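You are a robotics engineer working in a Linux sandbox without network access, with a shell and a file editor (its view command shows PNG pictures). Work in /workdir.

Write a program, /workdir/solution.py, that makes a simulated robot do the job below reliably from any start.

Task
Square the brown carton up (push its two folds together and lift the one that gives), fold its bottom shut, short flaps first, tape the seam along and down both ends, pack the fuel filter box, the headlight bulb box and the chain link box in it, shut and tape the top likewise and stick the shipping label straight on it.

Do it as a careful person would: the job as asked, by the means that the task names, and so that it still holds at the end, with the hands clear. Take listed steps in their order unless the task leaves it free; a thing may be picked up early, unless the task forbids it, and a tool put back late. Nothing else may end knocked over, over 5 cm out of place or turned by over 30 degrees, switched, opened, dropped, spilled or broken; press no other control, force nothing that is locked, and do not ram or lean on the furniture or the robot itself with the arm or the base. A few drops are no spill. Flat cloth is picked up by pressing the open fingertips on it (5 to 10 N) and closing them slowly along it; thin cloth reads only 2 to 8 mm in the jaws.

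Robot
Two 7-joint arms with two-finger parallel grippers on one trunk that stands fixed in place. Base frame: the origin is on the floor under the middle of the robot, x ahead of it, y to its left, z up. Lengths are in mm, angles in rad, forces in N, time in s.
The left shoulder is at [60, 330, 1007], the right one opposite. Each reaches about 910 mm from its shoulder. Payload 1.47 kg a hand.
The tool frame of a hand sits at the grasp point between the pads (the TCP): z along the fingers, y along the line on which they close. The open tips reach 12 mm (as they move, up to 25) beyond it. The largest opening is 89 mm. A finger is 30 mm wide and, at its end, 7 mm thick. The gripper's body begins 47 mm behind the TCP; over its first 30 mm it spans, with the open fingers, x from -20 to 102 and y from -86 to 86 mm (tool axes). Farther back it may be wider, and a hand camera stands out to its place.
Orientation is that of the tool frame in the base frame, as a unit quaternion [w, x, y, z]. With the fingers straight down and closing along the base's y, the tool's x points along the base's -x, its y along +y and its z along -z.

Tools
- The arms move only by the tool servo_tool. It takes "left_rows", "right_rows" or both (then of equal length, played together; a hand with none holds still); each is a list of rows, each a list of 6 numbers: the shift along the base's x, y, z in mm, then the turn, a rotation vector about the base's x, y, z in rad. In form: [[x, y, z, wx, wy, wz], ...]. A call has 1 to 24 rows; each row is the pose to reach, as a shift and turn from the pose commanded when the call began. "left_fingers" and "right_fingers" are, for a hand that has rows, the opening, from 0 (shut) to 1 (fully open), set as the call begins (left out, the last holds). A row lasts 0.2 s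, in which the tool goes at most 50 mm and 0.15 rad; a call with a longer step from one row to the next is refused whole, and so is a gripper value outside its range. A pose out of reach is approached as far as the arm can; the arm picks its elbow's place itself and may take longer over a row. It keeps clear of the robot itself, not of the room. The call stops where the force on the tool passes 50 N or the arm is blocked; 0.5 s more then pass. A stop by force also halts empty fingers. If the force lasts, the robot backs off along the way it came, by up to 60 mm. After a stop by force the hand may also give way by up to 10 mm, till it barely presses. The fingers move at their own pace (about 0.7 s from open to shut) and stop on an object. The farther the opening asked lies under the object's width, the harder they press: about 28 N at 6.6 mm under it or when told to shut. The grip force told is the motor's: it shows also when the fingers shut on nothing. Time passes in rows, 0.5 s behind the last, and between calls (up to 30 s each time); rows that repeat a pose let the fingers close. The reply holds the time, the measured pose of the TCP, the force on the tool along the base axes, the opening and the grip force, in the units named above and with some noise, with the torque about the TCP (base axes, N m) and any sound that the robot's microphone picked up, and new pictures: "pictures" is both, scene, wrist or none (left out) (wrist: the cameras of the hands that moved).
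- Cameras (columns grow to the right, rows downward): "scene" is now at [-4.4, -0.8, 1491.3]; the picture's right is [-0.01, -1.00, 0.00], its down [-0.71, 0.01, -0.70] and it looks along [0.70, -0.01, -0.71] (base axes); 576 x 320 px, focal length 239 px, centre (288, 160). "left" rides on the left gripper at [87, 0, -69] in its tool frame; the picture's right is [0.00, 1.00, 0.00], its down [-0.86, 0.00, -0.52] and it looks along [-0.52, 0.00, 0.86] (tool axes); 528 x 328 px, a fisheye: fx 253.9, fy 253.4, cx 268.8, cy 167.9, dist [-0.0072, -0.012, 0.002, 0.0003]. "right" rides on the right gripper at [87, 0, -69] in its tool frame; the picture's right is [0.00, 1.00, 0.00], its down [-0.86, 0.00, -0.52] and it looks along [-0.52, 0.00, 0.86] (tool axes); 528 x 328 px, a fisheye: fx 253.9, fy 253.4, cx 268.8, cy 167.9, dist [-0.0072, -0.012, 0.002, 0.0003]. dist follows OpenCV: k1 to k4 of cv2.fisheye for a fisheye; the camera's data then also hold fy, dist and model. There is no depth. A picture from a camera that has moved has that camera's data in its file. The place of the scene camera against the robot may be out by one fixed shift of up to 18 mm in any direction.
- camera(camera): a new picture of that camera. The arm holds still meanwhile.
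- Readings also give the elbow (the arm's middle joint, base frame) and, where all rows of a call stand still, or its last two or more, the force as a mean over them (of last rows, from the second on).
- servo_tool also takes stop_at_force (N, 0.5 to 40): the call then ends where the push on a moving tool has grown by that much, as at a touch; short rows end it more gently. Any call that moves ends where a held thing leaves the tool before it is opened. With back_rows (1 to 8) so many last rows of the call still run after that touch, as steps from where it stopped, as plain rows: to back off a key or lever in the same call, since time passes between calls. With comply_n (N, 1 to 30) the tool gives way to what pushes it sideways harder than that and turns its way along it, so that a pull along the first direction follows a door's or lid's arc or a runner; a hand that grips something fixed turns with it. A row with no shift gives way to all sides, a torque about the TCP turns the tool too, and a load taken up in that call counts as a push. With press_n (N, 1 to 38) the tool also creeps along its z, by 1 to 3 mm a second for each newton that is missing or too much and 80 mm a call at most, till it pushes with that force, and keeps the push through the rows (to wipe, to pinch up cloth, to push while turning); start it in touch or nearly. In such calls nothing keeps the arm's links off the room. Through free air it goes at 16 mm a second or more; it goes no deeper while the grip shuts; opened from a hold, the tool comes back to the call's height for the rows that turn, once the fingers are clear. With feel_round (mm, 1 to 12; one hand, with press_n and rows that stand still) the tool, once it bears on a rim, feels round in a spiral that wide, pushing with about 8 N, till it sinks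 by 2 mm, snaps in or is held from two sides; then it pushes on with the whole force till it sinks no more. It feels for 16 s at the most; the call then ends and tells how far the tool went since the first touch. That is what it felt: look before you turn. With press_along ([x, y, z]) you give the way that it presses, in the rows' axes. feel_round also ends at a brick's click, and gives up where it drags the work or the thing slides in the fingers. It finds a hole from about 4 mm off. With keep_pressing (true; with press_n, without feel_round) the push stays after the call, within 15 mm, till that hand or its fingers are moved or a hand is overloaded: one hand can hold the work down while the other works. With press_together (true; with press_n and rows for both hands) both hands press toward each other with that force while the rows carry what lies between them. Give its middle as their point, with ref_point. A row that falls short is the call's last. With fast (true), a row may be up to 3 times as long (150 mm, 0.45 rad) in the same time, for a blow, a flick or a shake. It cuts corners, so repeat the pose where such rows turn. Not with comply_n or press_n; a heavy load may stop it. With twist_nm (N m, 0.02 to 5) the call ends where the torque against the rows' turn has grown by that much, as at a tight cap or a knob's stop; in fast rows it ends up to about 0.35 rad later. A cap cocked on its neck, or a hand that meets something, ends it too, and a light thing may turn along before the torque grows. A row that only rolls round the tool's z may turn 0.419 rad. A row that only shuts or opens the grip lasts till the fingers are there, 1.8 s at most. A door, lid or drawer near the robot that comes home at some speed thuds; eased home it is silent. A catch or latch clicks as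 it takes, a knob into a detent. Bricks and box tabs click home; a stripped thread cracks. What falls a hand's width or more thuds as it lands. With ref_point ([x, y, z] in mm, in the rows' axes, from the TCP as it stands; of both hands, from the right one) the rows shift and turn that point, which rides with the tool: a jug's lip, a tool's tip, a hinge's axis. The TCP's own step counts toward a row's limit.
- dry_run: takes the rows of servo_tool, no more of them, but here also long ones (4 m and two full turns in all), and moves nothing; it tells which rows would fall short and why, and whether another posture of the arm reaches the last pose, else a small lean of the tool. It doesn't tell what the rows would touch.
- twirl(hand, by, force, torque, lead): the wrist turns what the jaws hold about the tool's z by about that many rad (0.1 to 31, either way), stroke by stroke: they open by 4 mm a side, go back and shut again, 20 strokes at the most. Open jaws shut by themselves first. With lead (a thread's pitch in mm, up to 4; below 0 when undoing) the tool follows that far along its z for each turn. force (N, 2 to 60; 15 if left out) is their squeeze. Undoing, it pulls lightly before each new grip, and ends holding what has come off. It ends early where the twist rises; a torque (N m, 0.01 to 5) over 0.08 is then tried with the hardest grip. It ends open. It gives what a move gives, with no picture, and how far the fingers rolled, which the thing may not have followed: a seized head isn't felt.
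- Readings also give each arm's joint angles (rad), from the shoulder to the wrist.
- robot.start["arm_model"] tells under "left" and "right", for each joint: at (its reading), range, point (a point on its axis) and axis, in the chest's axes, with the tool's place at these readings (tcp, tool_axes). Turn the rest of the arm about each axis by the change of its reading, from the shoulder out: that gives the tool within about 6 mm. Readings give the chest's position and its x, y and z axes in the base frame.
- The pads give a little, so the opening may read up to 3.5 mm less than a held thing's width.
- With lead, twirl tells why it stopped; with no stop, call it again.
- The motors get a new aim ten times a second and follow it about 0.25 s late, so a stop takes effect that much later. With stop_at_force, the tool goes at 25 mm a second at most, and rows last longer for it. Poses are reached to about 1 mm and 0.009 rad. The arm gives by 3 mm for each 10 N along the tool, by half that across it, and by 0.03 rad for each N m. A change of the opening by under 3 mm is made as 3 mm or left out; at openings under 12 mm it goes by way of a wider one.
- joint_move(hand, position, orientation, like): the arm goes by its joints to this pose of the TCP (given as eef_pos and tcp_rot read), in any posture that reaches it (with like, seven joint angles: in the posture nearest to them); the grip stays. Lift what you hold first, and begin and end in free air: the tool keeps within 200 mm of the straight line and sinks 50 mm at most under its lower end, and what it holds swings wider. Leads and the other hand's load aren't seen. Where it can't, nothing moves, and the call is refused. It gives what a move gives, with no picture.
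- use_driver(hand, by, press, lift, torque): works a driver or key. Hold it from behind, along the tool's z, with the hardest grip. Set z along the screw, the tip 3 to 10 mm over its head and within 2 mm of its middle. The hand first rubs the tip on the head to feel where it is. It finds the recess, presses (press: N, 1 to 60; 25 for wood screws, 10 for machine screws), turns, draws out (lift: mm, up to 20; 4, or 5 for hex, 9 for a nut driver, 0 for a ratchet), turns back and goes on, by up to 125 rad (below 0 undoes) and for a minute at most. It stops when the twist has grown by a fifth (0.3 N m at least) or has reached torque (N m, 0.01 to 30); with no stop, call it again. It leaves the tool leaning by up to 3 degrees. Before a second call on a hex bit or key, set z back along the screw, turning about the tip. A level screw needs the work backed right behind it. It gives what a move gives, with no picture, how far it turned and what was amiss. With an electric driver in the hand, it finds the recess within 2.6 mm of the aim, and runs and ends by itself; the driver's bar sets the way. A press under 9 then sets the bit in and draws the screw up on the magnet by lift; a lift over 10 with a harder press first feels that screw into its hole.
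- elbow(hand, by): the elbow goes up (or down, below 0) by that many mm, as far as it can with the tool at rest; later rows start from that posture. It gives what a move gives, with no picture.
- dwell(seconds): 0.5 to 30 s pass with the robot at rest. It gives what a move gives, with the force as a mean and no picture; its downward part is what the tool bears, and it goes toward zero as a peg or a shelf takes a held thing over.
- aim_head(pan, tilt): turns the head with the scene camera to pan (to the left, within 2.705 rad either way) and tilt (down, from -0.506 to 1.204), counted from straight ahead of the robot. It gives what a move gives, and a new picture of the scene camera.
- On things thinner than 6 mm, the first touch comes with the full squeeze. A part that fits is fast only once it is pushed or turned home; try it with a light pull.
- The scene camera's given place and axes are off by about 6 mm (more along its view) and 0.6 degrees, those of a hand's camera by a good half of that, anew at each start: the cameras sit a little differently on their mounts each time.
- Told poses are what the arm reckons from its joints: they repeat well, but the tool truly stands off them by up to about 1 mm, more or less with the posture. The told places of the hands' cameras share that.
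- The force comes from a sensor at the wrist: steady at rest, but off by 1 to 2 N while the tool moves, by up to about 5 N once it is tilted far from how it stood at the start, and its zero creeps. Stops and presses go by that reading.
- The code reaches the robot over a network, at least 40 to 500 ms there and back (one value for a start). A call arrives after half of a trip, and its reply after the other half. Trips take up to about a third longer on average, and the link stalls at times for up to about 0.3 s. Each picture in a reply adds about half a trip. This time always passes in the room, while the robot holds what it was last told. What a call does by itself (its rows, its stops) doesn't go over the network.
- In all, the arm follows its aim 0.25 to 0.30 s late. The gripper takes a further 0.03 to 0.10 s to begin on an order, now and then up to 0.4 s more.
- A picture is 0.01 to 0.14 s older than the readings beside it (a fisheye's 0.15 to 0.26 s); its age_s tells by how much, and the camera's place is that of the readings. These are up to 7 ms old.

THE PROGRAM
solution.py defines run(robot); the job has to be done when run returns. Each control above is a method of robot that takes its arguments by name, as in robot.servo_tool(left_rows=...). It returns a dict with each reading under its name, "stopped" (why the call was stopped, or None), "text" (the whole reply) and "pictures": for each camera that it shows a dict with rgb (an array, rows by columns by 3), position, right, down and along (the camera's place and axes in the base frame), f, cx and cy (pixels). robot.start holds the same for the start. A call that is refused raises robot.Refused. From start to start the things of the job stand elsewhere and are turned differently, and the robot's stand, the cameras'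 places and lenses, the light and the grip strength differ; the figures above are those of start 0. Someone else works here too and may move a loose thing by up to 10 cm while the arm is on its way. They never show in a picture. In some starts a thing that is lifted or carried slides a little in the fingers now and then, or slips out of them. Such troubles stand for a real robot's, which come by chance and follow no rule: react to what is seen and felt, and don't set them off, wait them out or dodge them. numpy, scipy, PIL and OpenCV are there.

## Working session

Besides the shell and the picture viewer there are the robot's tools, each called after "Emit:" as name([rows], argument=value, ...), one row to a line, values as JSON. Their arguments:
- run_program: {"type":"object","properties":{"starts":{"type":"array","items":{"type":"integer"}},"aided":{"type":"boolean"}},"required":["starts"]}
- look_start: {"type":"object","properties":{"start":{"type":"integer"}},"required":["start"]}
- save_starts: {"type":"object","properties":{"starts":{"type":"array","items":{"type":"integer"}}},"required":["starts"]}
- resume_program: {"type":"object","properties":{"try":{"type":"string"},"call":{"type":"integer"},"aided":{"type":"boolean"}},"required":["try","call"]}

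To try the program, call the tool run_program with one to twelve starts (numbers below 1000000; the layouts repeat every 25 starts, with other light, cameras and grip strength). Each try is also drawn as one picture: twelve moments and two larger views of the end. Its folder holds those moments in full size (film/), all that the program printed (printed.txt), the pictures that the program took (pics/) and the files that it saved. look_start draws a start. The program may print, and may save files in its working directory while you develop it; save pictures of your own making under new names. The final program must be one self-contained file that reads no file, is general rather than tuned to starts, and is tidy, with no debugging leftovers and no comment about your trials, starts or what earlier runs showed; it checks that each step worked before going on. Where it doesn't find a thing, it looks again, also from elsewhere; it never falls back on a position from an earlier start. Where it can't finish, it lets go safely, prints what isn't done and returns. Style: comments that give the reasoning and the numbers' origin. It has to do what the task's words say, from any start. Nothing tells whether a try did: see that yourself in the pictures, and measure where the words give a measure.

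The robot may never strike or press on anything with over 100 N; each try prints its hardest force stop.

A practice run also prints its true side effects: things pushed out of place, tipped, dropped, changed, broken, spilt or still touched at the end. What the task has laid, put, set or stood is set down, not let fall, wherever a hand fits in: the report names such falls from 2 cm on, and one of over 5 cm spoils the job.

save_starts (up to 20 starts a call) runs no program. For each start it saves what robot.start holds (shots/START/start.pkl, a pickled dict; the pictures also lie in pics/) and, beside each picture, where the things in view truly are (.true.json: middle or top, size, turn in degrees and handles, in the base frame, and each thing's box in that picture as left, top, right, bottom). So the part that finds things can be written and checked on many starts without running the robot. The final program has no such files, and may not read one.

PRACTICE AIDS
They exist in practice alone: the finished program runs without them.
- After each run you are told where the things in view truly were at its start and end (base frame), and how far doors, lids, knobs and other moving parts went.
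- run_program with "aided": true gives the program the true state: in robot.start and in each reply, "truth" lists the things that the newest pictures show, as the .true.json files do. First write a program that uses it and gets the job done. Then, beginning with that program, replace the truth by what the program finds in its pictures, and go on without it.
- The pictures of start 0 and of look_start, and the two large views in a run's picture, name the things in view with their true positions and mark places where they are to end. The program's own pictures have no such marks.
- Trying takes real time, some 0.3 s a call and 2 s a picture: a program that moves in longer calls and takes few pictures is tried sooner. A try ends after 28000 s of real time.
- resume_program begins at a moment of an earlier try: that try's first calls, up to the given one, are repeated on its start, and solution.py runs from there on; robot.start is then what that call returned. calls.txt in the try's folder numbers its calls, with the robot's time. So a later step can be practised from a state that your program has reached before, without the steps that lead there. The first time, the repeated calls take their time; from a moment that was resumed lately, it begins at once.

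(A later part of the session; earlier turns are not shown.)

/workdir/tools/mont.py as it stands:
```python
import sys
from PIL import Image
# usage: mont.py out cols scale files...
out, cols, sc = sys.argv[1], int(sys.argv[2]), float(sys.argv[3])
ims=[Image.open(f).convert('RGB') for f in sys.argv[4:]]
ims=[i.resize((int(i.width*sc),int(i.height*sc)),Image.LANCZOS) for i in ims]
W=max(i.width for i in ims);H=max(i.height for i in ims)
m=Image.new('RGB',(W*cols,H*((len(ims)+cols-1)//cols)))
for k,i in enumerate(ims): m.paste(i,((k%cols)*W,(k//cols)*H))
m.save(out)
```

Emit:
run_program(starts=[2], aided=true)

```text
start 2: the program ran to its end; ended at 36 s after 28 calls; force stops 0; side effects: none; picture: runs/005_start2/film.png
truly, at the start (base frame, mm): brown carton middle [550.0, -185.0, 802.0], turned -90.0 degrees; fuel filter box middle [477.0, 179.0, 822.0], turned -147.0 degrees; brown carton inside top [508.0, -185.0, 878.0], turned -90.0 degrees; headlight bulb box middle [433.0, 63.0, 820.0], turned -59.0 degrees; chain link box middle [627.0, 164.0, 814.0], turned -51.0 degrees; shipping label middle [622.0, 40.0, 875.0], turned -90.0 degrees; brown carton left bottom flap middle [468.0, -155.0, 808.0], turned to 0.0 degrees (shut 90.0, open 0.0); brown carton front bottom flap middle [464.0, -185.0, 802.0], turned to 0.0 degrees (shut 90.0, open 0.0); brown carton back bottom flap middle [464.0, -335.0, 811.0], turned to 0.0 degrees (shut 90.0, open 0.0); brown carton left wall middle [550.0, -155.0, 808.0], turned to 2.0 degrees (shut 90.0, open 0.0); brown carton back wall middle [550.0, -335.0, 811.0], turned to 178.0 degrees (shut 90.0, open 0.0); brown carton left top flap middle [632.0, -155.0, 808.0], turned to 0.0 degrees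 (shut 90.0, open 0.0); label stand middle [640.0, 40.0, 837.0], turned -90.0 degrees; brown carton front top flap middle [636.0, -185.0, 802.0], turned to 0.0 degrees (shut 90.0, open 0.0); brown carton back top flap middle [636.0, -335.0, 811.0], turned to 0.0 degrees (shut 90.0, open 0.0)
truly, at the end (base frame, mm): brown carton middle [550.0, -185.0, 802.0], turned -90.0 degrees; fuel filter box middle [477.0, 179.0, 822.0], turned -147.0 degrees; brown carton inside top [508.0, -185.0, 878.0], turned -90.0 degrees; headlight bulb box middle [433.0, 63.0, 820.0], turned -59.0 degrees; chain link box middle [627.0, 164.0, 814.0], turned -51.0 degrees; shipping label middle [622.0, 40.0, 875.0], turned -90.0 degrees; carton leaflet middle [869.0, -560.0, 924.0], turned -90.0 degrees; red tape gun middle [559.0, -576.0, 829.0], turned 10.0 degrees; label stand middle [640.0, 40.0, 837.0], turned -90.0 degrees; brown carton right top flap middle [632.0, -365.0, 804.0], turned to -0.0 degrees (shut 90.0, open 0.0); brown carton back top flap middle [636.0, -335.0, 811.0], turned to 0.0 degrees (shut 90.0, open 0.0); brown carton right wall middle [550.0, -365.0, 804.0], turned to 2.0 degrees (shut 90.0, open 0.0); brown carton back wall middle [550.0, -335.0, 811.0], turned to 178.0 degrees (shut 90.0, open 0.0); brown carton left top flap middle [632.0, -155.0, 808.0], turned to 0.0 degrees (shut 90.0, open 0.0); brown carton left wall middle [550.0, -155.0, 808.0], turned to 2.0 degrees (shut 90.0, open 0.0); brown carton left bottom flap middle [468.0, -155.0, 808.0], turned to 0.0 degrees (shut 90.0, open 0.0)
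truly, parts that move: brown carton left bottom flap turns from 90 (shut) to 0 (open) degrees: 0 at the start, 0 to 0 on the way, 0 at the end; brown carton front bottom flap turns from 90 (shut) to 0 (open) degrees: 0 at the start, 0 to 0 on the way, 0 at the end; brown carton back bottom flap turns from 90 (shut) to 0 (open) degrees: 0 at the start, 0 to 0 on the way, 0 at the end; brown carton left wall turns from 90 (shut) to 0 (open) degrees: 2 at the start, 2 to 2 on the way, 2 at the end; brown carton back wall turns from 90 (shut) to 0 (open) degrees: 178 at the start, 178 to 178 on the way, 178 at the end; brown carton left top flap turns from 90 (shut) to 0 (open) degrees: 0 at the start, 0 to 0 on the way, 0 at the end; brown carton front top flap turns from 90 (shut) to 0 (open) degrees: 0 at the start, 0 to 0 on the way, 0 at the end; brown carton back top flap turns from 90 (shut) to 0 (open) degrees: 0 at the start, 0 to 0 on the way, 0 at the end
0.169, 1.539, -2.428]
left_elbow: [36.1, 415.1, 1291
short by 59.765348568735725 clock: 9.3
left_eef_pos: [362.0, 148.8, 1110.4]
left_tcp_rot: [0.0, 0.0, 1.0, -0.001]
left_force: [-0.5, 0.4, -0.3]
left_ft_torque: [-0.06, -0.08, 0.0]
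left_finger_gap: 88.8
left_gripper_force: 0.0
left_joint angles: [1.063, -0.457, -0.391, 2.03, -0.169, 1.539, -2.428]
left_elbow: [36.1, 415.1, 1291
{'name': 'carton leaflet', 'centre': [869.0, -560.0, 924.0], 'size': [360.0, 183.0, 248.0], 'yaw': -90.0, 'tilt': 0, 'foot_top_z': [800.0, 1048.0]}
short by 164.60180016773216 clock: 17.2
left_eef_pos: [361.9, 149.0, 1110.2]
left_tcp_rot: [0.001, 0.0, 1.0, 0.0]
left_force: [-0.4, 0.1, 0.1]
left_ft_torque: [-0.01, -0.06, 0.0]
left_finger_gap: 88.8
left_gripper_force: 0.1
left_joint angles: [1.063, -0.459, -0.389, 2.03, -0.169, 1.538, -2.428]
left_elbow: [36.1, 415.1, 1291.
short by 198.79100960088047 clock: 18.5
left_eef_pos: [362.1, 148.9, 1110.3]
left_tcp_rot: [0.0, 0.0, 1.0, -0.001]
left_force: [-0.2, -0.1, 0.0]
left_ft_torque: [0.02, -0.02, -0.01]
left_finger_gap: 88.8
left_gripper_force: 0.1
left_joint angles: [1.063, -0.457, -0.391, 2.03, -0.169, 1.539, -2.428]
left_elbow: [36.1, 415.1, 12
short by 216.58356495439574 clock: 19.8
left_eef_pos: [362.1, 148.9, 1110.3]
left_tcp_rot: [0.0, 0.0, 1.0, -0.001]
left_force: [-0.4, -0.3, 0.2]
left_ft_torque: [0.05, -0.06, 0.0]
left_finger_gap: 88.8
left_gripper_force: 0.1
left_joint angles: [1.063, -0.457, -0.391, 2.03, -0.169, 1.539, -2.428]
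left_elbow: [36.1, 415.1, 1291
short by 217.7979536549198 clock: 20.8
left_eef_pos: [362.1, 148.9, 1110.3]
left_tcp_rot: [0.0, 0.0, 1.0, -0.001]
left_force: [-0.4, 0.0, -0.2]
left_ft_torque: [0.0, -0.06, 0.0]
left_finger_gap: 88.8
left_gripper_force: 0.0
left_joint angles: [1.063, -0.457, -0.391, 2.03, -0.169, 1.539, -2.428]
left_elbow: [36.1, 415.1, 1291.
short by 49.62656383120698 clock: 33.9
left_eef_pos: [619.9, 117.4, 971.1]
left_tcp_rot: [0.141, 0.44, 0.876, -0.138]
left_force: [-0.4, 0.2, -0.5]
left_ft_torque: [-0.04, -0.05, 0.01]
left_finger_gap: 88.8
left_gripper_force: 0.1
left_joint angles: [-0.703, 1.58, 1.997, 1.684, -1.431, 1.609, -3.063]
left_elbow: [314.0, 482.8
short by 34.2215661547148 clock: 35.8
left_eef_pos: [619.8, 117.0, 968.1]
left_tcp_rot: [0.14, 0.443, 0.875, -0.138]
left_force: [-0.1, 0.0, 0.2]
left_ft_torque: [0.01, 0.0, 0.0]
left_finger_gap: 88.8
left_gripper_force: 0.1
left_joint angles: [-0.656, 1.677, 2.082, 1.682, -1.527, 1.705, -3.063]
left_elbow: [321.0, 473.0, 10
```

```bash
cd /workdir; python3 - <<'E'
import pickle,numpy as np,cv2
from PIL import Image
def ld(n): return pickle.load(open(f'runs/005_start2/{n}.pkl','rb'))[0]
def proj(pic,P):
    d=P-pic['position']; x=d@pic['right'];y=d@pic['down'];z=d@pic['along']
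    r=np.hypot(x,y);t=np.arctan2(r,z);k=pic['dist'];td=t*(1+k[0]*t**2+k[1]*t**4+k[2]*t**6+k[3]*t**8)
    return pic['cx']+pic['f']*td*x/r,pic['cy']+pic['fy']*td*y/r
ims=[np.rot90(ld(f'card{i}')['rgb'],2) for i in range(4)]
m=np.vstack([np.hstack(ims[:2]),np.hstack(ims[3:1:-1])])
Image.fromarray(m).resize((int(m.shape[1]*1.6),int(m.shape[0]*1.6)),Image.LANCZOS).save('tmp/m.png')
ims=[ld(n)['rgb'] for n in ['gun1','gun4','lab1','lab2']]
m=np.vstack([np.hstack(ims[:2]),np.hstack(ims[2:])])
Image.fromarray(m).resize((int(m.shape[1]*1.5),int(m.shape[0]*1.5)),Image.LANCZOS).save('tmp/m2.png')
E
```

```text
(no output)
```

View /workdir/tmp/m.png

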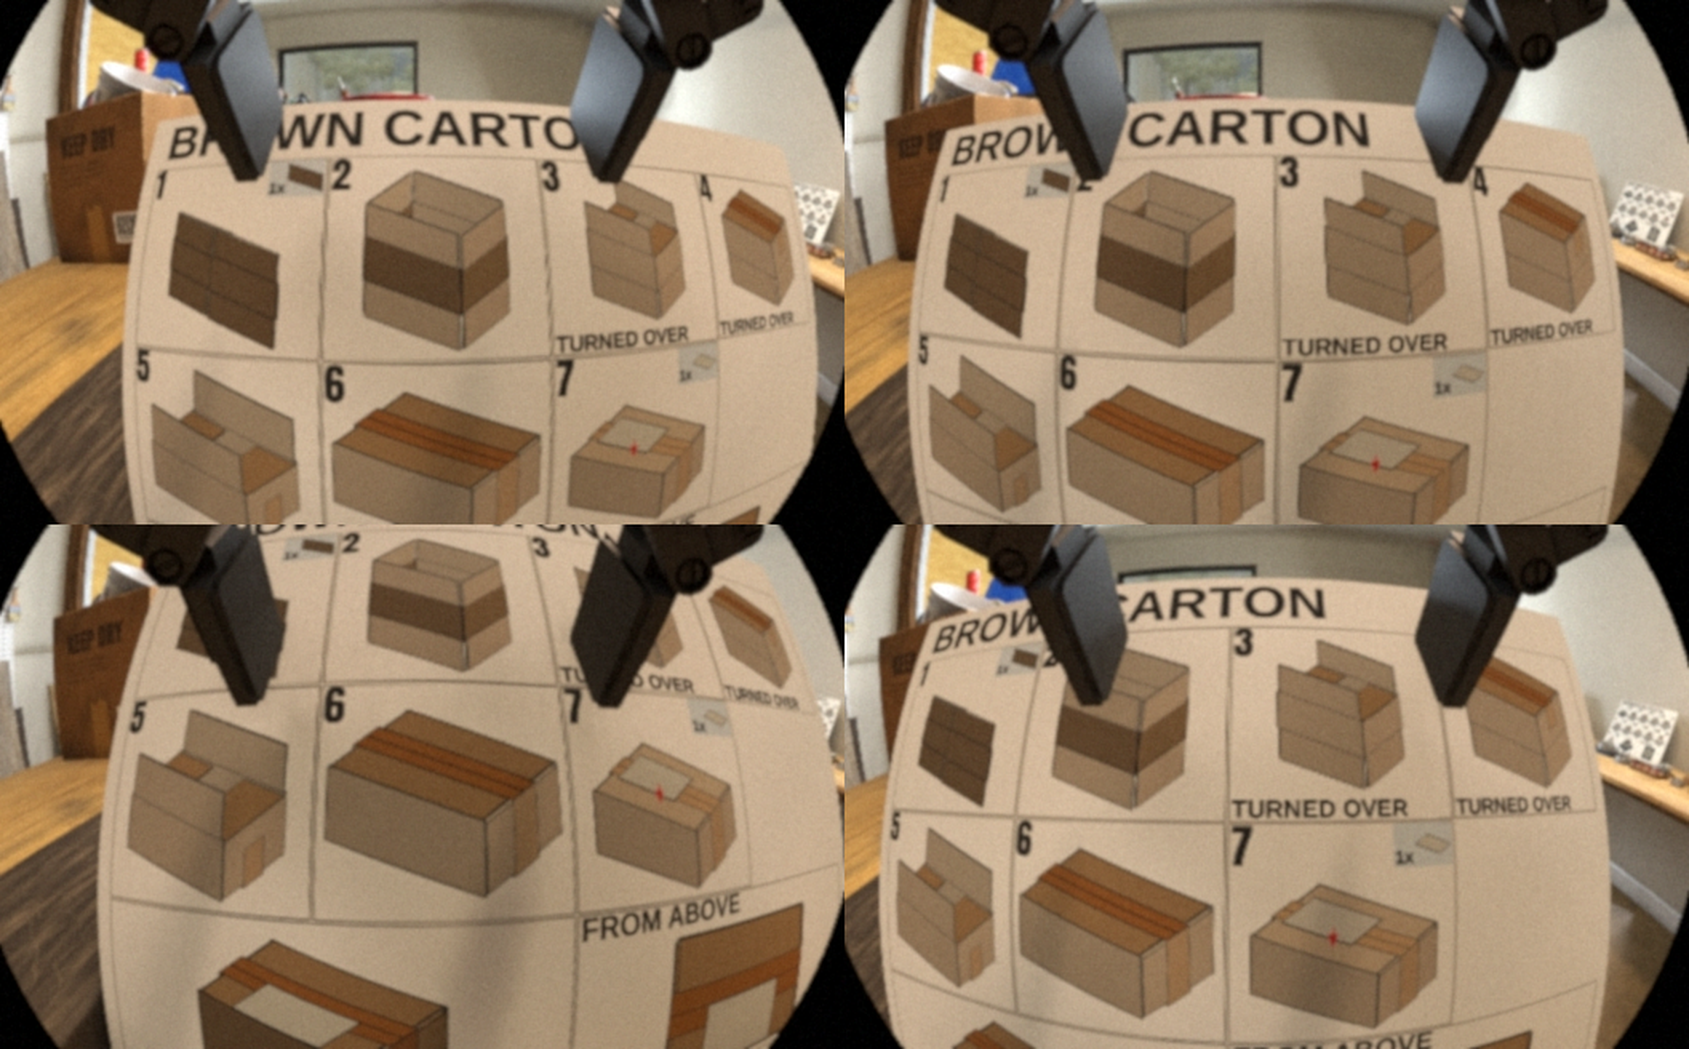

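View /workdir/tmp/m2.png

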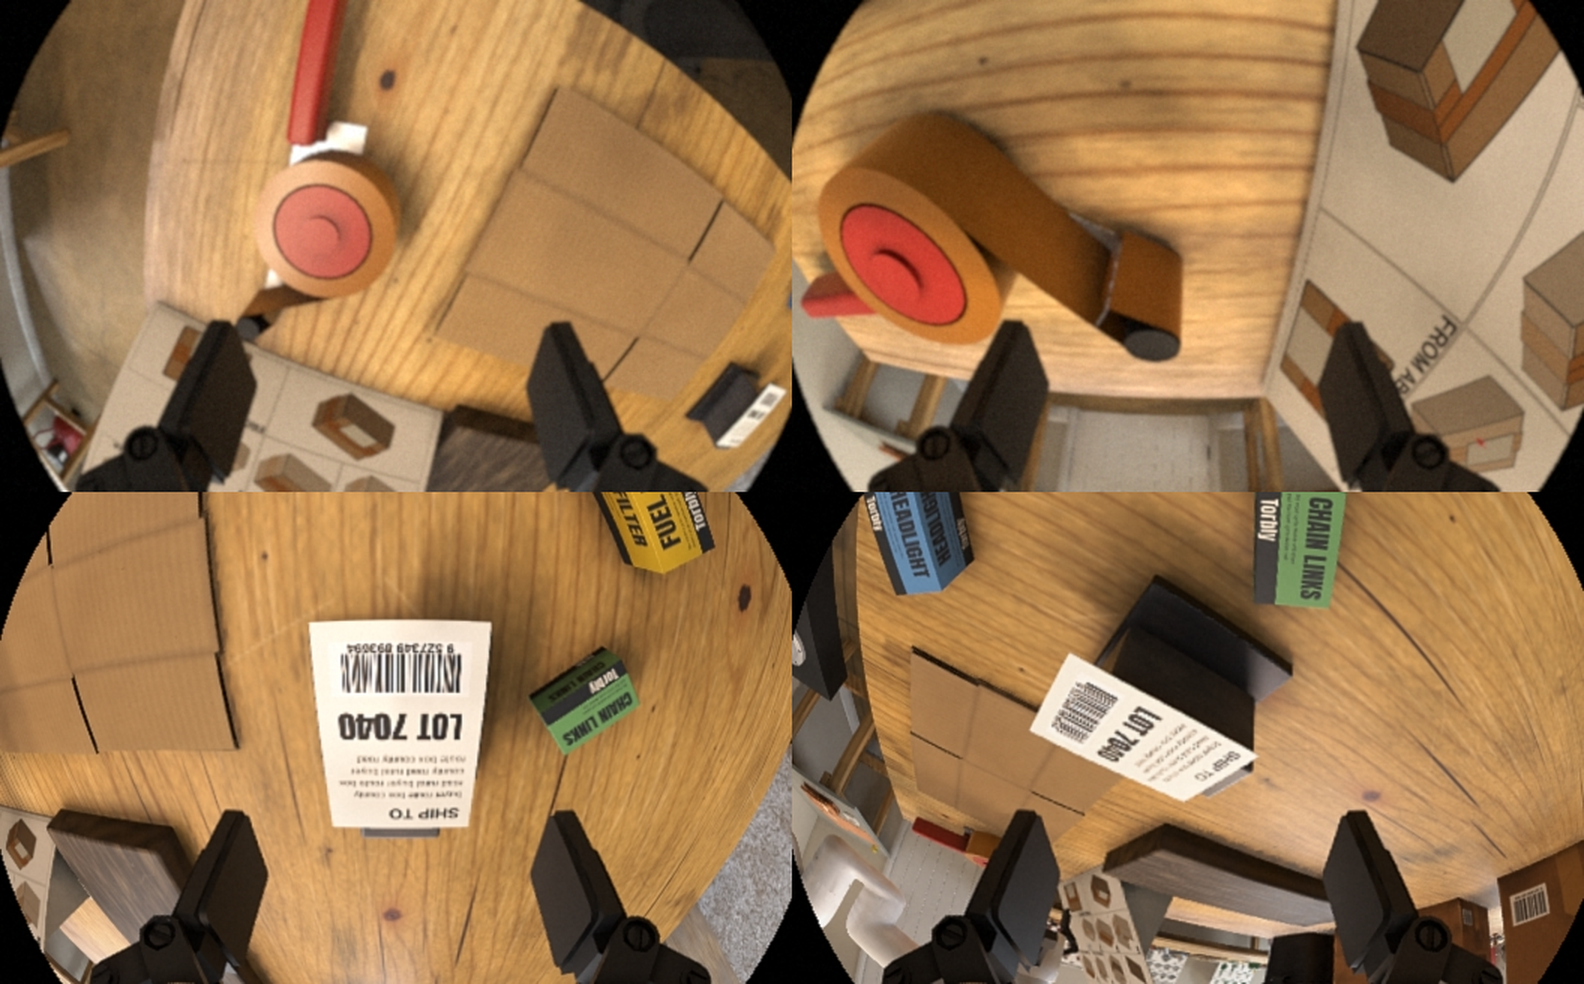

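```bash
cd /workdir
cat > src/base0.py <<'E'
import math, pickle
import numpy as np
import cv2
from scipy.spatial.transform import Rotation as Rot

def q2R(q): return Rot.from_quat([q[1], q[2], q[3], q[0]]).as_matrix()
def R2q(R):
    x, y, z, w = Rot.from_matrix(R).as_quat(); return [float(w), float(x), float(y), float(z)]
def rv(v): return Rot.from_rotvec(np.asarray(v, float)).as_matrix()
def logR(R): return Rot.from_matrix(R).as_rotvec()
def Rx(d): return rv([math.radians(d), 0, 0])
def Ry(d): return rv([0, math.radians(d), 0])
def Rz(d): return rv([0, 0, math.radians(d)])
def unit(v):
    v = np.asarray(v, float); return v / np.linalg.norm(v)
def V(*a): return np.array(a, float)
def sind(d): return math.sin(math.radians(d))
def cosd(d): return math.cos(math.radians(d))
norm = np.linalg.norm
DOWN = np.diag([-1., 1., -1.])
D0 = np.diag([1., -1., -1.])
def ori(az, tilt=0, roll=0): return Rz(az) @ Ry(-tilt) @ D0 @ Rz(roll)
L, R_ = 'left', 'right'
np.set_printoptions(precision=1, suppress=True, linewidth=200)

class Kin:
    def __init__(s, m, chest):
        s.at = np.array(m['at']); s.rng = np.array(m['range']); s.pt = np.array(m['point']) + chest
        s.ax = np.array([unit(a) for a in m['axis']]); s.tcp = np.array(m['tcp']) + chest
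        s.R0 = Rot.from_matrix(np.array(m['tool_axes']).T).as_matrix()
        s.K = [np.cross(np.eye(3), a) for a in s.ax]
    def fk(s, q):
        R = np.eye(3); t = np.zeros(3); P = []; A = []
        for i in range(7):
            P.append(R @ s.pt[i] + t); A.append(R @ s.ax[i])
            d = q[i] - s.at[i]; K = s.K[i]
            Ri = np.eye(3) + math.sin(d) * K + (1 - math.cos(d)) * K @ K
            t = t + R @ (s.pt[i] - Ri @ s.pt[i]); R = R @ Ri
        return R @ s.tcp + t, R @ s.R0, np.array(P), np.array(A)
    def ik(s, p, R, q, pull=0.1, n=60):
        q = np.array(q, float)
        for it in range(n):
            p1, R1, P, A = s.fk(q)
            e = np.r_[(p - p1) / 300, logR(R @ R1.T)]
            J = np.vstack([np.cross(A, p1 - P).T / 300, A.T])
            Ji = J.T @ np.linalg.inv(J @ J.T + 1e-3 * np.eye(6))
            g = np.zeros(7); g[2] = -q[2]
            g += 8 * (np.maximum(s.rng[:, 0] + .4 - q, 0) - np.maximum(q - s.rng[:, 1] + .4, 0))
            dq = Ji @ e + (pull if it < n - 8 else 0) * (np.eye(7) - Ji @ J) @ g
            q = np.clip(q + dq * min(1, 0.4 / (abs(dq).max() + 1e-9)), s.rng[:, 0], s.rng[:, 1])
        p1, R1, P, A = s.fk(q)
        return q, norm(p - p1) + 300 * norm(logR(R @ R1.T))
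    def posture(s, p, R):
        best = None
        az = math.atan2(p[1] - s.pt[0][1], p[0] - s.pt[0][0]) * s.ax[0][2]
        for j7 in (0, 2, -2):
            for j6 in (1.2, -0.3):
                q, e = s.ik(p, R, [az, 0, 0, 1.5, 0, j6, j7], pull=0.3)
                c = e + abs(q[2]) + abs(q[4]) + 0.3 * abs(q[6])
                if best is None or c < best[0]: best = (c, q, e)
        return best[1], best[2]

def interp(a, b, t):
    return a[0] + (b[0] - a[0]) * t, rv(logR(b[1] @ a[1].T) * t) @ a[1]

class Bot:
    def __init__(s, robot):
        s.r = robot; s.last = robot.start; s.cmd = {}; s.n = 0
        for h in (L, R_): s.sync(h)
        m = robot.start.get('arm_model') or ARM
        s.kin = {h: Kin(m[h], V(0, 0, 1007)) for h in (L, R_)}
        s.logf = open('log.txt', 'w')
    def log(s, *a): print(*a, file=s.logf, flush=True)
    def pose(s, h): return np.array(s.last[h + '_eef_pos'], float), q2R(s.last[h + '_tcp_rot'])
    def sync(s, h): s.cmd[h] = s.pose(h)
    def force(s, h): return np.array(s.last[h + '_force'], float)
    def torque(s, h): return np.array(s.last[h + '_ft_torque'], float)
    def gap(s, h): return s.last[h + '_finger_gap']
    def q(s, h): return np.array(s.last[h + '_joint angles'])
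    def upd(s, rep):
        d = dict(s.last); d.update(rep); s.last = d; s.n += 1; return rep
    def jmove(s, h, p, R, like=None):
        if like is None:
            like, e = s.kin[h].posture(np.array(p), R)
            if e > 3: s.log('ik err', h, e)
        rep = s.upd(s.r.joint_move(hand=h, position=[float(x) for x in p], orientation=R2q(R), like=[float(x) for x in like]))
        s.sync(h)
        if rep['stopped']: s.log('JSTOP', rep['stopped'])
    def path(s, way, fingers=None, step=45, turn=0.14, **kw):
        """way: {hand: [(p,R),...]} equal lengths"""
        dense = {h: [] for h in way}; cur = {h: s.cmd[h] for h in way}
        for k in range(len(next(iter(way.values())))):
            nxt = {h: (cur[h][0] if way[h][k][0] is None else np.array(way[h][k][0], float), cur[h][1] if way[h][k][1] is None else way[h][k][1]) for h in way}
            n = max(max(1, math.ceil(norm(nxt[h][0] - cur[h][0]) / step), math.ceil(norm(logR(nxt[h][1] @ cur[h][1].T)) / turn)) for h in way)
            for h in way: dense[h] += [interp(cur[h], nxt[h], (i + 1) / n) for i in range(n)]
            cur = nxt
        n = len(next(iter(dense.values())))
        for i in range(0, n, 24):
            args = dict(kw)
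            for h in way:
                pc, Rc = s.cmd[h]
                args[h + '_rows'] = [[*map(float, a - pc), *map(float, logR(b @ Rc.T))] for a, b in dense[h][i:i + 24]]
                if fingers and h in fingers and i == 0: args[h + '_fingers'] = float(np.clip(fingers[h] / 89, 0, 1))
            rep = s.upd(s.r.servo_tool(**args))
            for h in way: s.cmd[h] = dense[h][min(n, i + 24) - 1]
            if rep['stopped']:
                s.log(s.n, 'STOP', rep['stopped'])
                for h in way: s.sync(h)
                return rep
        for h in way:
            e = norm(s.pose(h)[0] - s.cmd[h][0])
            if 'press_n' in kw or 'comply_n' in kw: s.sync(h)
            elif e > 8: s.log(s.n, h, 'short by %.0f' % e, s.q(h)); s.sync(h)
        return rep
    def move(s, h, p=None, R=None, gap=None, **kw):
        return s.path({h: [(p, R)]}, None if gap is None else {h: gap}, **kw)
    def shift(s, h, d, **kw): return s.move(h, s.cmd[h][0] + np.array(d, float), **kw)
    def grip(s, h, gap): return s.move(h, gap=gap)
    def snap(s, cam, name):
        rep = s.upd(s.r.camera(camera=cam)); pic = rep['pictures'][cam]
        pickle.dump((pic, rep.get('truth'), {k: v for k, v in s.last.items() if k not in ('pictures', 'truth')}), open(name + '.pkl', 'wb'))
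        return pic
    def T(s): return {t['name'].replace('brown carton ', ''): t for t in s.last.get('truth', [])}
    def st(s, tag=''):
        T = s.T(); o = ' '.join('%s=%.0f' % (''.join(w[0] for w in n.split()), t['now']) for n, t in sorted(T.items()) if 'now' in t)
        c = T.get('brown carton')
        s.log(s.n, tag, 'L', s.pose(L)[0], s.force(L), 'R', s.pose(R_)[0], s.force(R_), o, (c['centre'], c['yaw'], c['tilt']) if c else '')
CAM_P = V(87, 0, -69); CAM_A = unit([-0.517, 0, 0.856])
def cam_pose(R, target, dist):
    return np.asarray(target, float) - R @ CAM_A * dist - R @ CAM_P
def at(p, R, off): return np.asarray(p, float) - R @ np.array(off, float), R
E
python3 - <<'E'
import pickle
d=pickle.load(open('/workdir/shots/0/start.pkl','rb'))
open('/workdir/src/base0.py','a').write('ARM = '+repr(d['arm_model'])+'\n')
E
cat > src/e3.py <<'E'
def run(robot):
    b = Bot(robot)
    b.jmove(R_, V(480, -480, 1050), ori(0, 0))
    b.jmove(L, V(480, 0, 1050), ori(-40, 10))
    b.log(b.q(L), b.q(R_))
    b.upd(robot.aim_head(pan=-0.35, tilt=0.85))
    # finger tip reach for several openings
    for g in (89, 60, 30, 0):
        b.move(R_, V(410, -500, 835), ori(0, 0), gap=g)
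        b.shift(R_, [0, 0, -30], step=2, stop_at_force=3); b.st('tip %d' % g)
    b.move(R_, V(410, -500, 850))
    for t in (15, 30, 45):
        b.move(R_, V(410, -500, 840), ori(0, t))
        b.shift(R_, [0, 0, -30], step=2, stop_at_force=3); b.st('tilt %d' % t)
    b.move(R_, V(410, -500, 950), gap=60)
    RL = ori(-90, 50); RR = ori(90, 30, 180)
    b.move(L, *at(V(540, -62, 950), RL, [0, 0, 20]), gap=40)
    b.move(R_, V(480, -460, 950), ori(-90, 0))
    b.move(R_, *at(V(550, -456, 900), RR, [0, 0, 20]))
    b.log(b.q(L), b.q(R_))
    b.snap('scene', 's0'); b.snap('left', 'l0'); b.snap('right', 'r0')
E
cat src/base0.py src/e3.py > solution.py
```

```text
(no output)
```

Emit:
run_program(starts=[2], aided=true)

```text
start 2: the program ran to its end; ended at 46 s after 25 calls; force stops 0; side effects: none; picture: runs/006_start2/film.png
truly, at the start (base frame, mm): brown carton middle [550.0, -185.0, 802.0], turned -90.0 degrees; fuel filter box middle [477.0, 179.0, 822.0], turned -147.0 degrees; brown carton inside top [508.0, -185.0, 878.0], turned -90.0 degrees; headlight bulb box middle [433.0, 63.0, 820.0], turned -59.0 degrees; chain link box middle [627.0, 164.0, 814.0], turned -51.0 degrees; shipping label middle [622.0, 40.0, 875.0], turned -90.0 degrees; brown carton left bottom flap middle [468.0, -155.0, 808.0], turned to 0.0 degrees (shut 90.0, open 0.0); brown carton front bottom flap middle [464.0, -185.0, 802.0], turned to 0.0 degrees (shut 90.0, open 0.0); brown carton back bottom flap middle [464.0, -335.0, 811.0], turned to 0.0 degrees (shut 90.0, open 0.0); brown carton left wall middle [550.0, -155.0, 808.0], turned to 2.0 degrees (shut 90.0, open 0.0); brown carton back wall middle [550.0, -335.0, 811.0], turned to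 178.0 degrees (shut 90.0, open 0.0); brown carton left top flap middle [632.0, -155.0, 808.0], turned to 0.0 degrees (shut 90.0, open 0.0); label stand middle [640.0, 40.0, 837.0], turned -90.0 degrees; brown carton front top flap middle [636.0, -185.0, 802.0], turned to 0.0 degrees (shut 90.0, open 0.0); brown carton back top flap middle [636.0, -335.0, 811.0], turned to 0.0 degrees (shut 90.0, open 0.0)
truly, at the end (base frame, mm): brown carton middle [550.0, -185.0, 802.0], turned -90.0 degrees; fuel filter box middle [477.0, 179.0, 822.0], turned -147.0 degrees; brown carton inside top [508.0, -185.0, 878.0], turned -90.0 degrees; headlight bulb box middle [433.0, 63.0, 820.0], turned -59.0 degrees; chain link box middle [627.0, 164.0, 814.0], turned -51.0 degrees; shipping label middle [622.0, 40.0, 875.0], turned -90.0 degrees; red tape gun middle [559.0, -576.0, 829.0], turned 10.0 degrees; brown carton right wall middle [550.0, -365.0, 804.0], turned to 2.0 degrees (shut 90.0, open 0.0); brown carton back wall middle [550.0, -335.0, 811.0], turned to 178.0 degrees (shut 90.0, open 0.0); brown carton right top flap middle [632.0, -365.0, 804.0], turned to -0.0 degrees (shut 90.0, open 0.0); brown carton right bottom flap middle [468.0, -365.0, 804.0], turned to -0.0 degrees (shut 90.0, open 0.0); label stand middle [640.0, 40.0, 837.0], turned -90.0 degrees; brown carton left wall middle [550.0, -155.0, 808.0], turned to 2.0 degrees (shut 90.0, open 0.0); brown carton back top flap middle [636.0, -335.0, 811.0], turned to 0.0 degrees (shut 90.0, open 0.0); brown carton back bottom flap middle [464.0, -335.0, 811.0], turned to 0.0 degrees (shut 90.0, open 0.0); brown carton left bottom flap middle [468.0, -155.0, 808.0], turned to 0.0 degrees (shut 90.0, open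 0.0)
truly, parts that move: brown carton left bottom flap turns from 90 (shut) to 0 (open) degrees: 0 at the start, 0 to 0 on the way, 0 at the end; brown carton front bottom flap turns from 90 (shut) to 0 (open) degrees: 0 at the start, 0 to 0 on the way, 0 at the end; brown carton back bottom flap turns from 90 (shut) to 0 (open) degrees: 0 at the start, 0 to 0 on the way, 0 at the end; brown carton left wall turns from 90 (shut) to 0 (open) degrees: 2 at the start, 2 to 2 on the way, 2 at the end; brown carton back wall turns from 90 (shut) to 0 (open) degrees: 178 at the start, 178 to 178 on the way, 178 at the end; brown carton left top flap turns from 90 (shut) to 0 (open) degrees: 0 at the start, 0 to 0 on the way, 0 at the end; brown carton front top flap turns from 90 (shut) to 0 (open) degrees: 0 at the start, 0 to 0 on the way, 0 at the end; brown carton back top flap turns from 90 (shut) to 0 (open) degrees: 0 at the start, 0 to 0 on the way, 0 at the end
```

```bash
cd /workdir; cat > tools/last.sh <<'E'
#!/bin/bash
# usage: last.sh npics cols scale
d=$(ls -d /workdir/runs/* | sort -V | tail -1); echo $d; cat $d/log.txt; tail -1 $d/calls.txt
[ -n "$1" ] && python3 /workdir/tools/mont.py /workdir/tmp/m.png ${2:-2} ${3:-1} $(ls $d/pics/*.png | sort -V | tail -$1)
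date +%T
E
chmod +x tools/last.sh; tools/last.sh 3 2 1.3
```

```text
/workdir/runs/006_start2
[ 0.8  0.  -0.2  1.8  0.   1.1 -0. ] [-0.3 -0.1 -0.   1.9 -0.   1.3 -0.3]
5 STOP stopped in row 13 (right hand): the force on the tool changed by as much as was asked; the commanded pose now lies on the row's line, as far along as the tool got
5 tip 89 L [ 480.1    0.1 1049.8] [-0.2  0.  -0.2] R [ 409.9 -500.5  812.9] [-0.1 -0.2  0.4] bbf=0 btf=0 bw=178 fbf=0 ftf=0 lbf=0 ltf=0 lw=2 ([550.0, -185.0, 802.0], -90.0, 0)
7 STOP stopped in row 9 (right hand): the force on the tool changed by as much as was asked; the commanded pose now lies on the row's line, as far along as the tool got
7 tip 60 L [ 480.1    0.1 1049.8] [-0.2  0.   0.1] R [ 410.1 -499.7  821.7] [0.  0.2 0.2] bbf=0 btf=0 bw=178 fbf=0 ftf=0 lbf=0 ltf=0 lw=2 ([550.0, -185.0, 802.0], -90.0, 0)
9 STOP stopped in row 7 (right hand): the force on the tool changed by as much as was asked; the commanded pose now lies on the row's line, as far along as the tool got
9 tip 30 L [ 480.1    0.1 1049.8] [-0.3  0.   0.2] R [ 409.9 -500.2  825.7] [0.1 0.3 0.3] bbf=0 btf=0 bw=178 fbf=0 ftf=0 lbf=0 ltf=0 lw=2 ([550.0, -185.0, 802.0], -90.0, 0)
11 STOP stopped in row 7 (right hand): the force on the tool changed by as much as was asked; the commanded pose now lies on the row's line, as far along as the tool got
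11 tip 0 L [ 480.1    0.1 1049.8] [0.  0.2 0.2] R [ 409.8 -500.1  824.8] [0.1 0.  0. ] bbf=0 btf=0 bw=178 fbf=0 ftf=0 lbf=0 ltf=0 lw=2 ([550.0, -185.0, 802.0], -90.0, 0)
14 STOP stopped in row 9 (right hand): the force on the tool changed by as much as was asked; the commanded pose now lies on the row's line, as far along as the tool got
14 tilt 15 L [ 480.1    0.1 1049.8] [-0.1  0.2  0.2] R [ 410.2 -499.9  827.9] [-0.2 -0.1  0.4] bbf=0 btf=0 bw=178 fbf=0 ftf=0 lbf=0 ltf=0 lw=2 ([550.0, -185.0, 802.0], -90.0, 0)
16 STOP stopped in row 7 (right hand): the force on the tool changed by as much as was asked; the commanded pose now lies on the row's line, as far along as the tool got
16 tilt 30 L [ 480.1    0.1 1049.8] [-0.1  0.   0.1] R [ 409.8 -500.3  829. ] [-0.8 -0.1  1.3] bbf=0 btf=0 bw=178 fbf=0 ftf=0 lbf=0 ltf=0 lw=2 ([550.0, -185.0, 802.0], -90.0, 0)
18 STOP stopped in row 8 (right hand): the force on the tool changed by as much as was asked; the commanded pose now lies on the row's line, as far along as the tool got
18 tilt 45 L [ 480.1    0.1 1049.8] [-0.1 -0.2  0. ] R [ 410.  -499.7  828.7] [-1.2 -0.1  1. ] bbf=0 btf=0 bw=178 fbf=0 ftf=0 lbf=0 ltf=0 lw=2 ([550.0, -185.0, 802.0], -90.0, 0)
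[ 0.6  0.3 -0.1  1.9  1.2  0.9 -1.9] [-1.3  0.5  1.   1.8  0.1  1.2  1.2]
25 46.3 s camera
00:01:57
```

View /workdir/tmp/m.png

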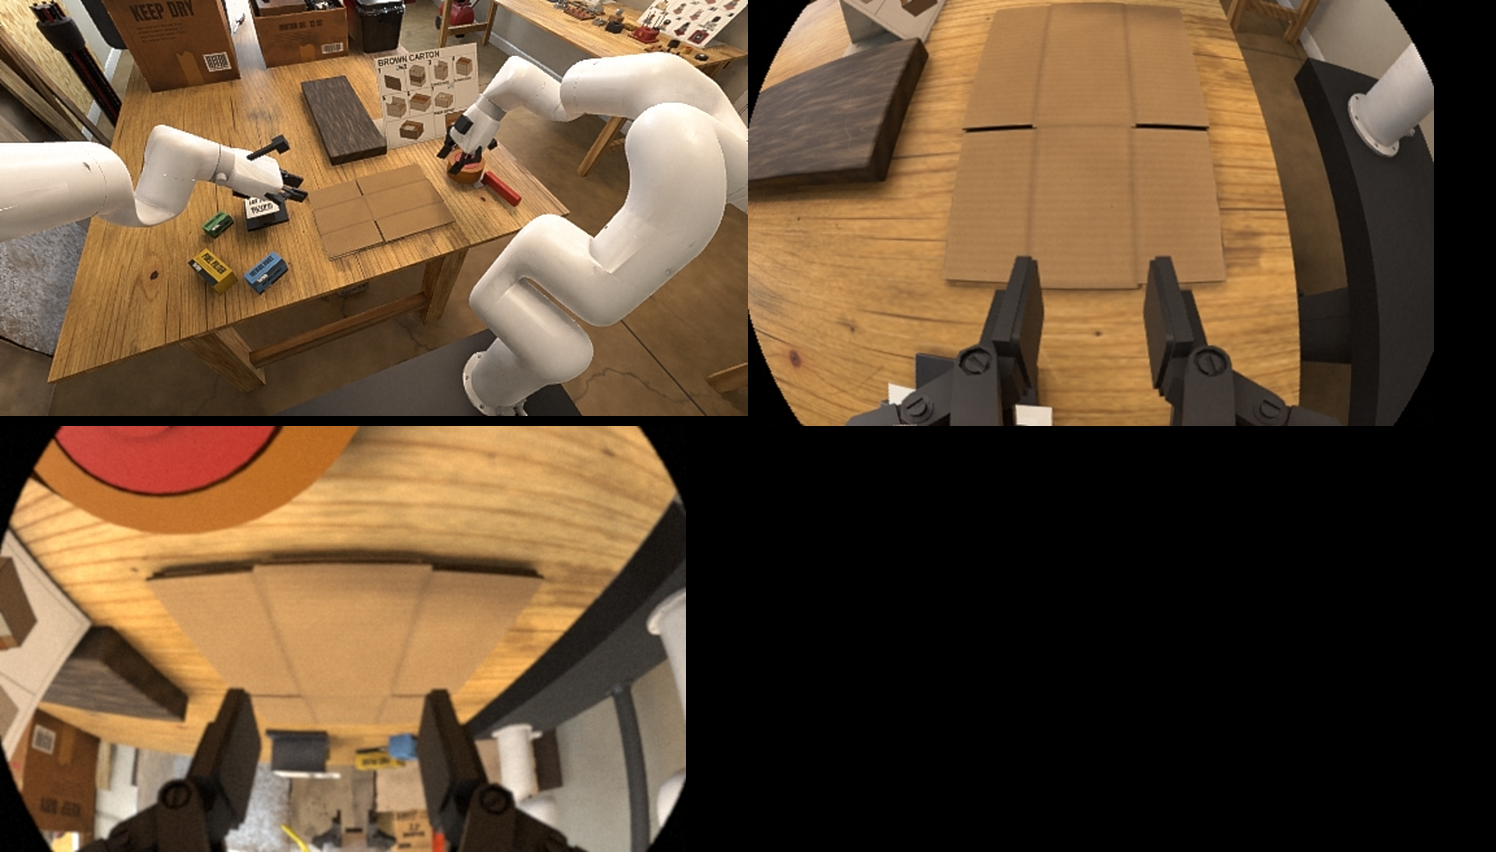

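```bash
cd /workdir; sed -i "s/s.log(s.n, 'STOP', rep\['stopped'\])/s.log(s.n, 'STOP', rep['stopped'][11:90]) if 'as was asked' not in rep['stopped'] else None/" src/base0.py
cat > src/e4.py <<'E'
def run(robot):
    b = Bot(robot)
    b.jmove(R_, V(550, -260, 950), ori(0, 0))
    b.jmove(L, V(480, 100, 1050), ori(-40, 10))
    b.upd(robot.aim_head(pan=-0.35, tilt=0.9))
    b.move(R_, V(550, -260, 835), ori(0, 0), gap=89)
    b.shift(R_, [0, 0, -30], step=3, stop_at_force=5); b.st('press')
    b.shift(R_, [0, 0, -2]); b.st('press')
    b.shift(R_, [-70, 0, 0], step=15); b.st('drag')
    b.shift(R_, [0, 0, 80]); b.st('up')
    b.move(R_, V(480, -470, 920), gap=0)
    b.snap('scene', 's0')
    c = V(*b.T()['brown carton']['centre'])
    RL = ori(-90, 35, -90); RR = ori(90, 20, 90)
    b.move(L, *at(c + V(0, 115, 100), RL, [0, 0, 25]), gap=0)
    b.move(L, *at(c + V(0, 115, 4), RL, [0, 0, 25]), step=20)
    b.move(R_, *at(c + V(0, -275, 3), RR, [0, 0, 25]), step=20); b.st('down')
    b.log(b.q(L), b.q(R_))
    b.shift(R_, [0, 30, 0], step=2, stop_at_force=5); b.st('touch')
    b.shift(R_, [0, 1.5, 0]); b.st('push')
    b.snap('scene', 's1')
    p0 = b.cmd[R_][0]
    for a in (5, 10, 20, 30, 45, 60, 75, 90):
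        b.move(R_, p0 + V(0, 150 * (1 - cosd(a)), 150 * sind(a) - 5 - a * 0.25), step=8); b.st('a%d' % a)
        if a in (30, 90): b.snap('scene', 's2')
    b.shift(R_, [0, -30, 0], step=8); b.st('back')
    b.shift(R_, [0, -30, 0], step=8); b.st('back')
    b.shift(R_, [0, -60, 0], step=8); b.st('back')
    b.snap('scene', 's3')
    b.upd(robot.dwell(seconds=10)); b.st('wait')
E
cat src/base0.py src/e4.py > solution.py
```

```text
(no output)
```

Emit:
run_program(starts=[2], aided=true)

```text
start 2: the program ran to its end; ended at 60 s after 31 calls; force stops 1, the hardest at 50 N; side effects: none; picture: runs/007_start2/film.png
truly, at the start (base frame, mm): brown carton middle [550.0, -185.0, 802.0], turned -90.0 degrees; fuel filter box middle [477.0, 179.0, 822.0], turned -147.0 degrees; brown carton inside top [508.0, -185.0, 878.0], turned -90.0 degrees; headlight bulb box middle [433.0, 63.0, 820.0], turned -59.0 degrees; chain link box middle [627.0, 164.0, 814.0], turned -51.0 degrees; shipping label middle [622.0, 40.0, 875.0], turned -90.0 degrees; brown carton left bottom flap middle [468.0, -155.0, 808.0], turned to 0.0 degrees (shut 90.0, open 0.0); brown carton front bottom flap middle [464.0, -185.0, 802.0], turned to 0.0 degrees (shut 90.0, open 0.0); brown carton back bottom flap middle [464.0, -335.0, 811.0], turned to 0.0 degrees (shut 90.0, open 0.0); brown carton left wall middle [550.0, -155.0, 808.0], turned to 2.0 degrees (shut 90.0, open 0.0); brown carton back wall middle [550.0, -335.0, 811.0], turned to 178.0 degrees (shut 90.0, open 0.0); brown carton left top flap middle [632.0, -155.0, 808.0], turned to 0.0 degrees (shut 90.0, open 0.0); label stand middle [640.0, 40.0, 837.0], turned -90.0 degrees; brown carton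 front top flap middle [636.0, -185.0, 802.0], turned to 0.0 degrees (shut 90.0, open 0.0); brown carton back top flap middle [636.0, -335.0, 811.0], turned to 0.0 degrees (shut 90.0, open 0.0)
truly, at the end (base frame, mm): brown carton middle [492.0, -164.0, 802.0], turned -91.0 degrees; fuel filter box middle [477.0, 179.0, 822.0], turned -147.0 degrees; brown carton inside top [450.0, -163.0, 878.0], turned -91.0 degrees; headlight bulb box middle [433.0, 63.0, 820.0], turned -59.0 degrees; chain link box middle [627.0, 164.0, 814.0], turned -51.0 degrees; shipping label middle [622.0, 40.0, 875.0], turned -90.0 degrees; brown carton left wall middle [493.0, -121.0, 845.0], turned to 31.9 degrees (shut 90.0, open 0.0); brown carton left top flap middle [575.0, -123.0, 845.0], turned to 0.0 degrees (shut 90.0, open 0.0); brown carton left bottom flap middle [410.0, -119.0, 845.0], turned to 0.0 degrees (shut 90.0, open 0.0); brown carton right wall middle [488.0, -333.0, 842.0], turned to 31.9 degrees (shut 90.0, open 0.0); brown carton back wall middle [489.0, -291.0, 885.0], turned to 148.1 degrees (shut 90.0, open 0.0); brown carton right top flap middle [570.0, -335.0, 842.0], turned to -0.0 degrees (shut 90.0, open 0.0); brown carton front bottom flap middle [405.0, -162.0, 802.0], turned to 0.1 degrees (shut 90.0, open 0.0); brown carton back top flap middle [575.0, -293.0, 885.0], turned to 0.0 degrees (shut 90.0, open 0.0); brown carton right bottom flap middle [405.0, -331.0, 842.0], turned to -0.0 degrees (shut 90.0, open 0.0); brown carton back bottom flap middle [402.0, -289.0, 885.0], turned to 0.0 degrees (shut 90.0, open 0.0)
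truly, parts that move: brown carton left bottom flap turns from 90 (shut) to 0 (open) degrees: 0 at the start, 0 to 0 on the way, 0 at the end; brown carton front bottom flap turns from 90 (shut) to 0 (open) degrees: 0 at the start, 0 to 0.1 on the way, 0.1 at the end; brown carton back bottom flap turns from 90 (shut) to 0 (open) degrees: 0 at the start, 0 to 0 on the way, 0 at the end; brown carton left wall turns from 90 (shut) to 0 (open) degrees: 2 at the start, 2 to 89.2 on the way, 31.9 at the end; brown carton back wall turns from 90 (shut) to 0 (open) degrees: 178 at the start, 90.9 to 178 on the way, 148.1 at the end; brown carton left top flap turns from 90 (shut) to 0 (open) degrees: 0 at the start, 0 to 0 on the way, 0 at the end; brown carton front top flap turns from 90 (shut) to 0 (open) degrees: 0 at the start, 0 to 0.2 on the way, 0.2 at the end; brown carton back top flap turns from 90 (shut) to 0 (open) degrees: 0 at the start, 0 to 0 on the way, 0 at the end
```

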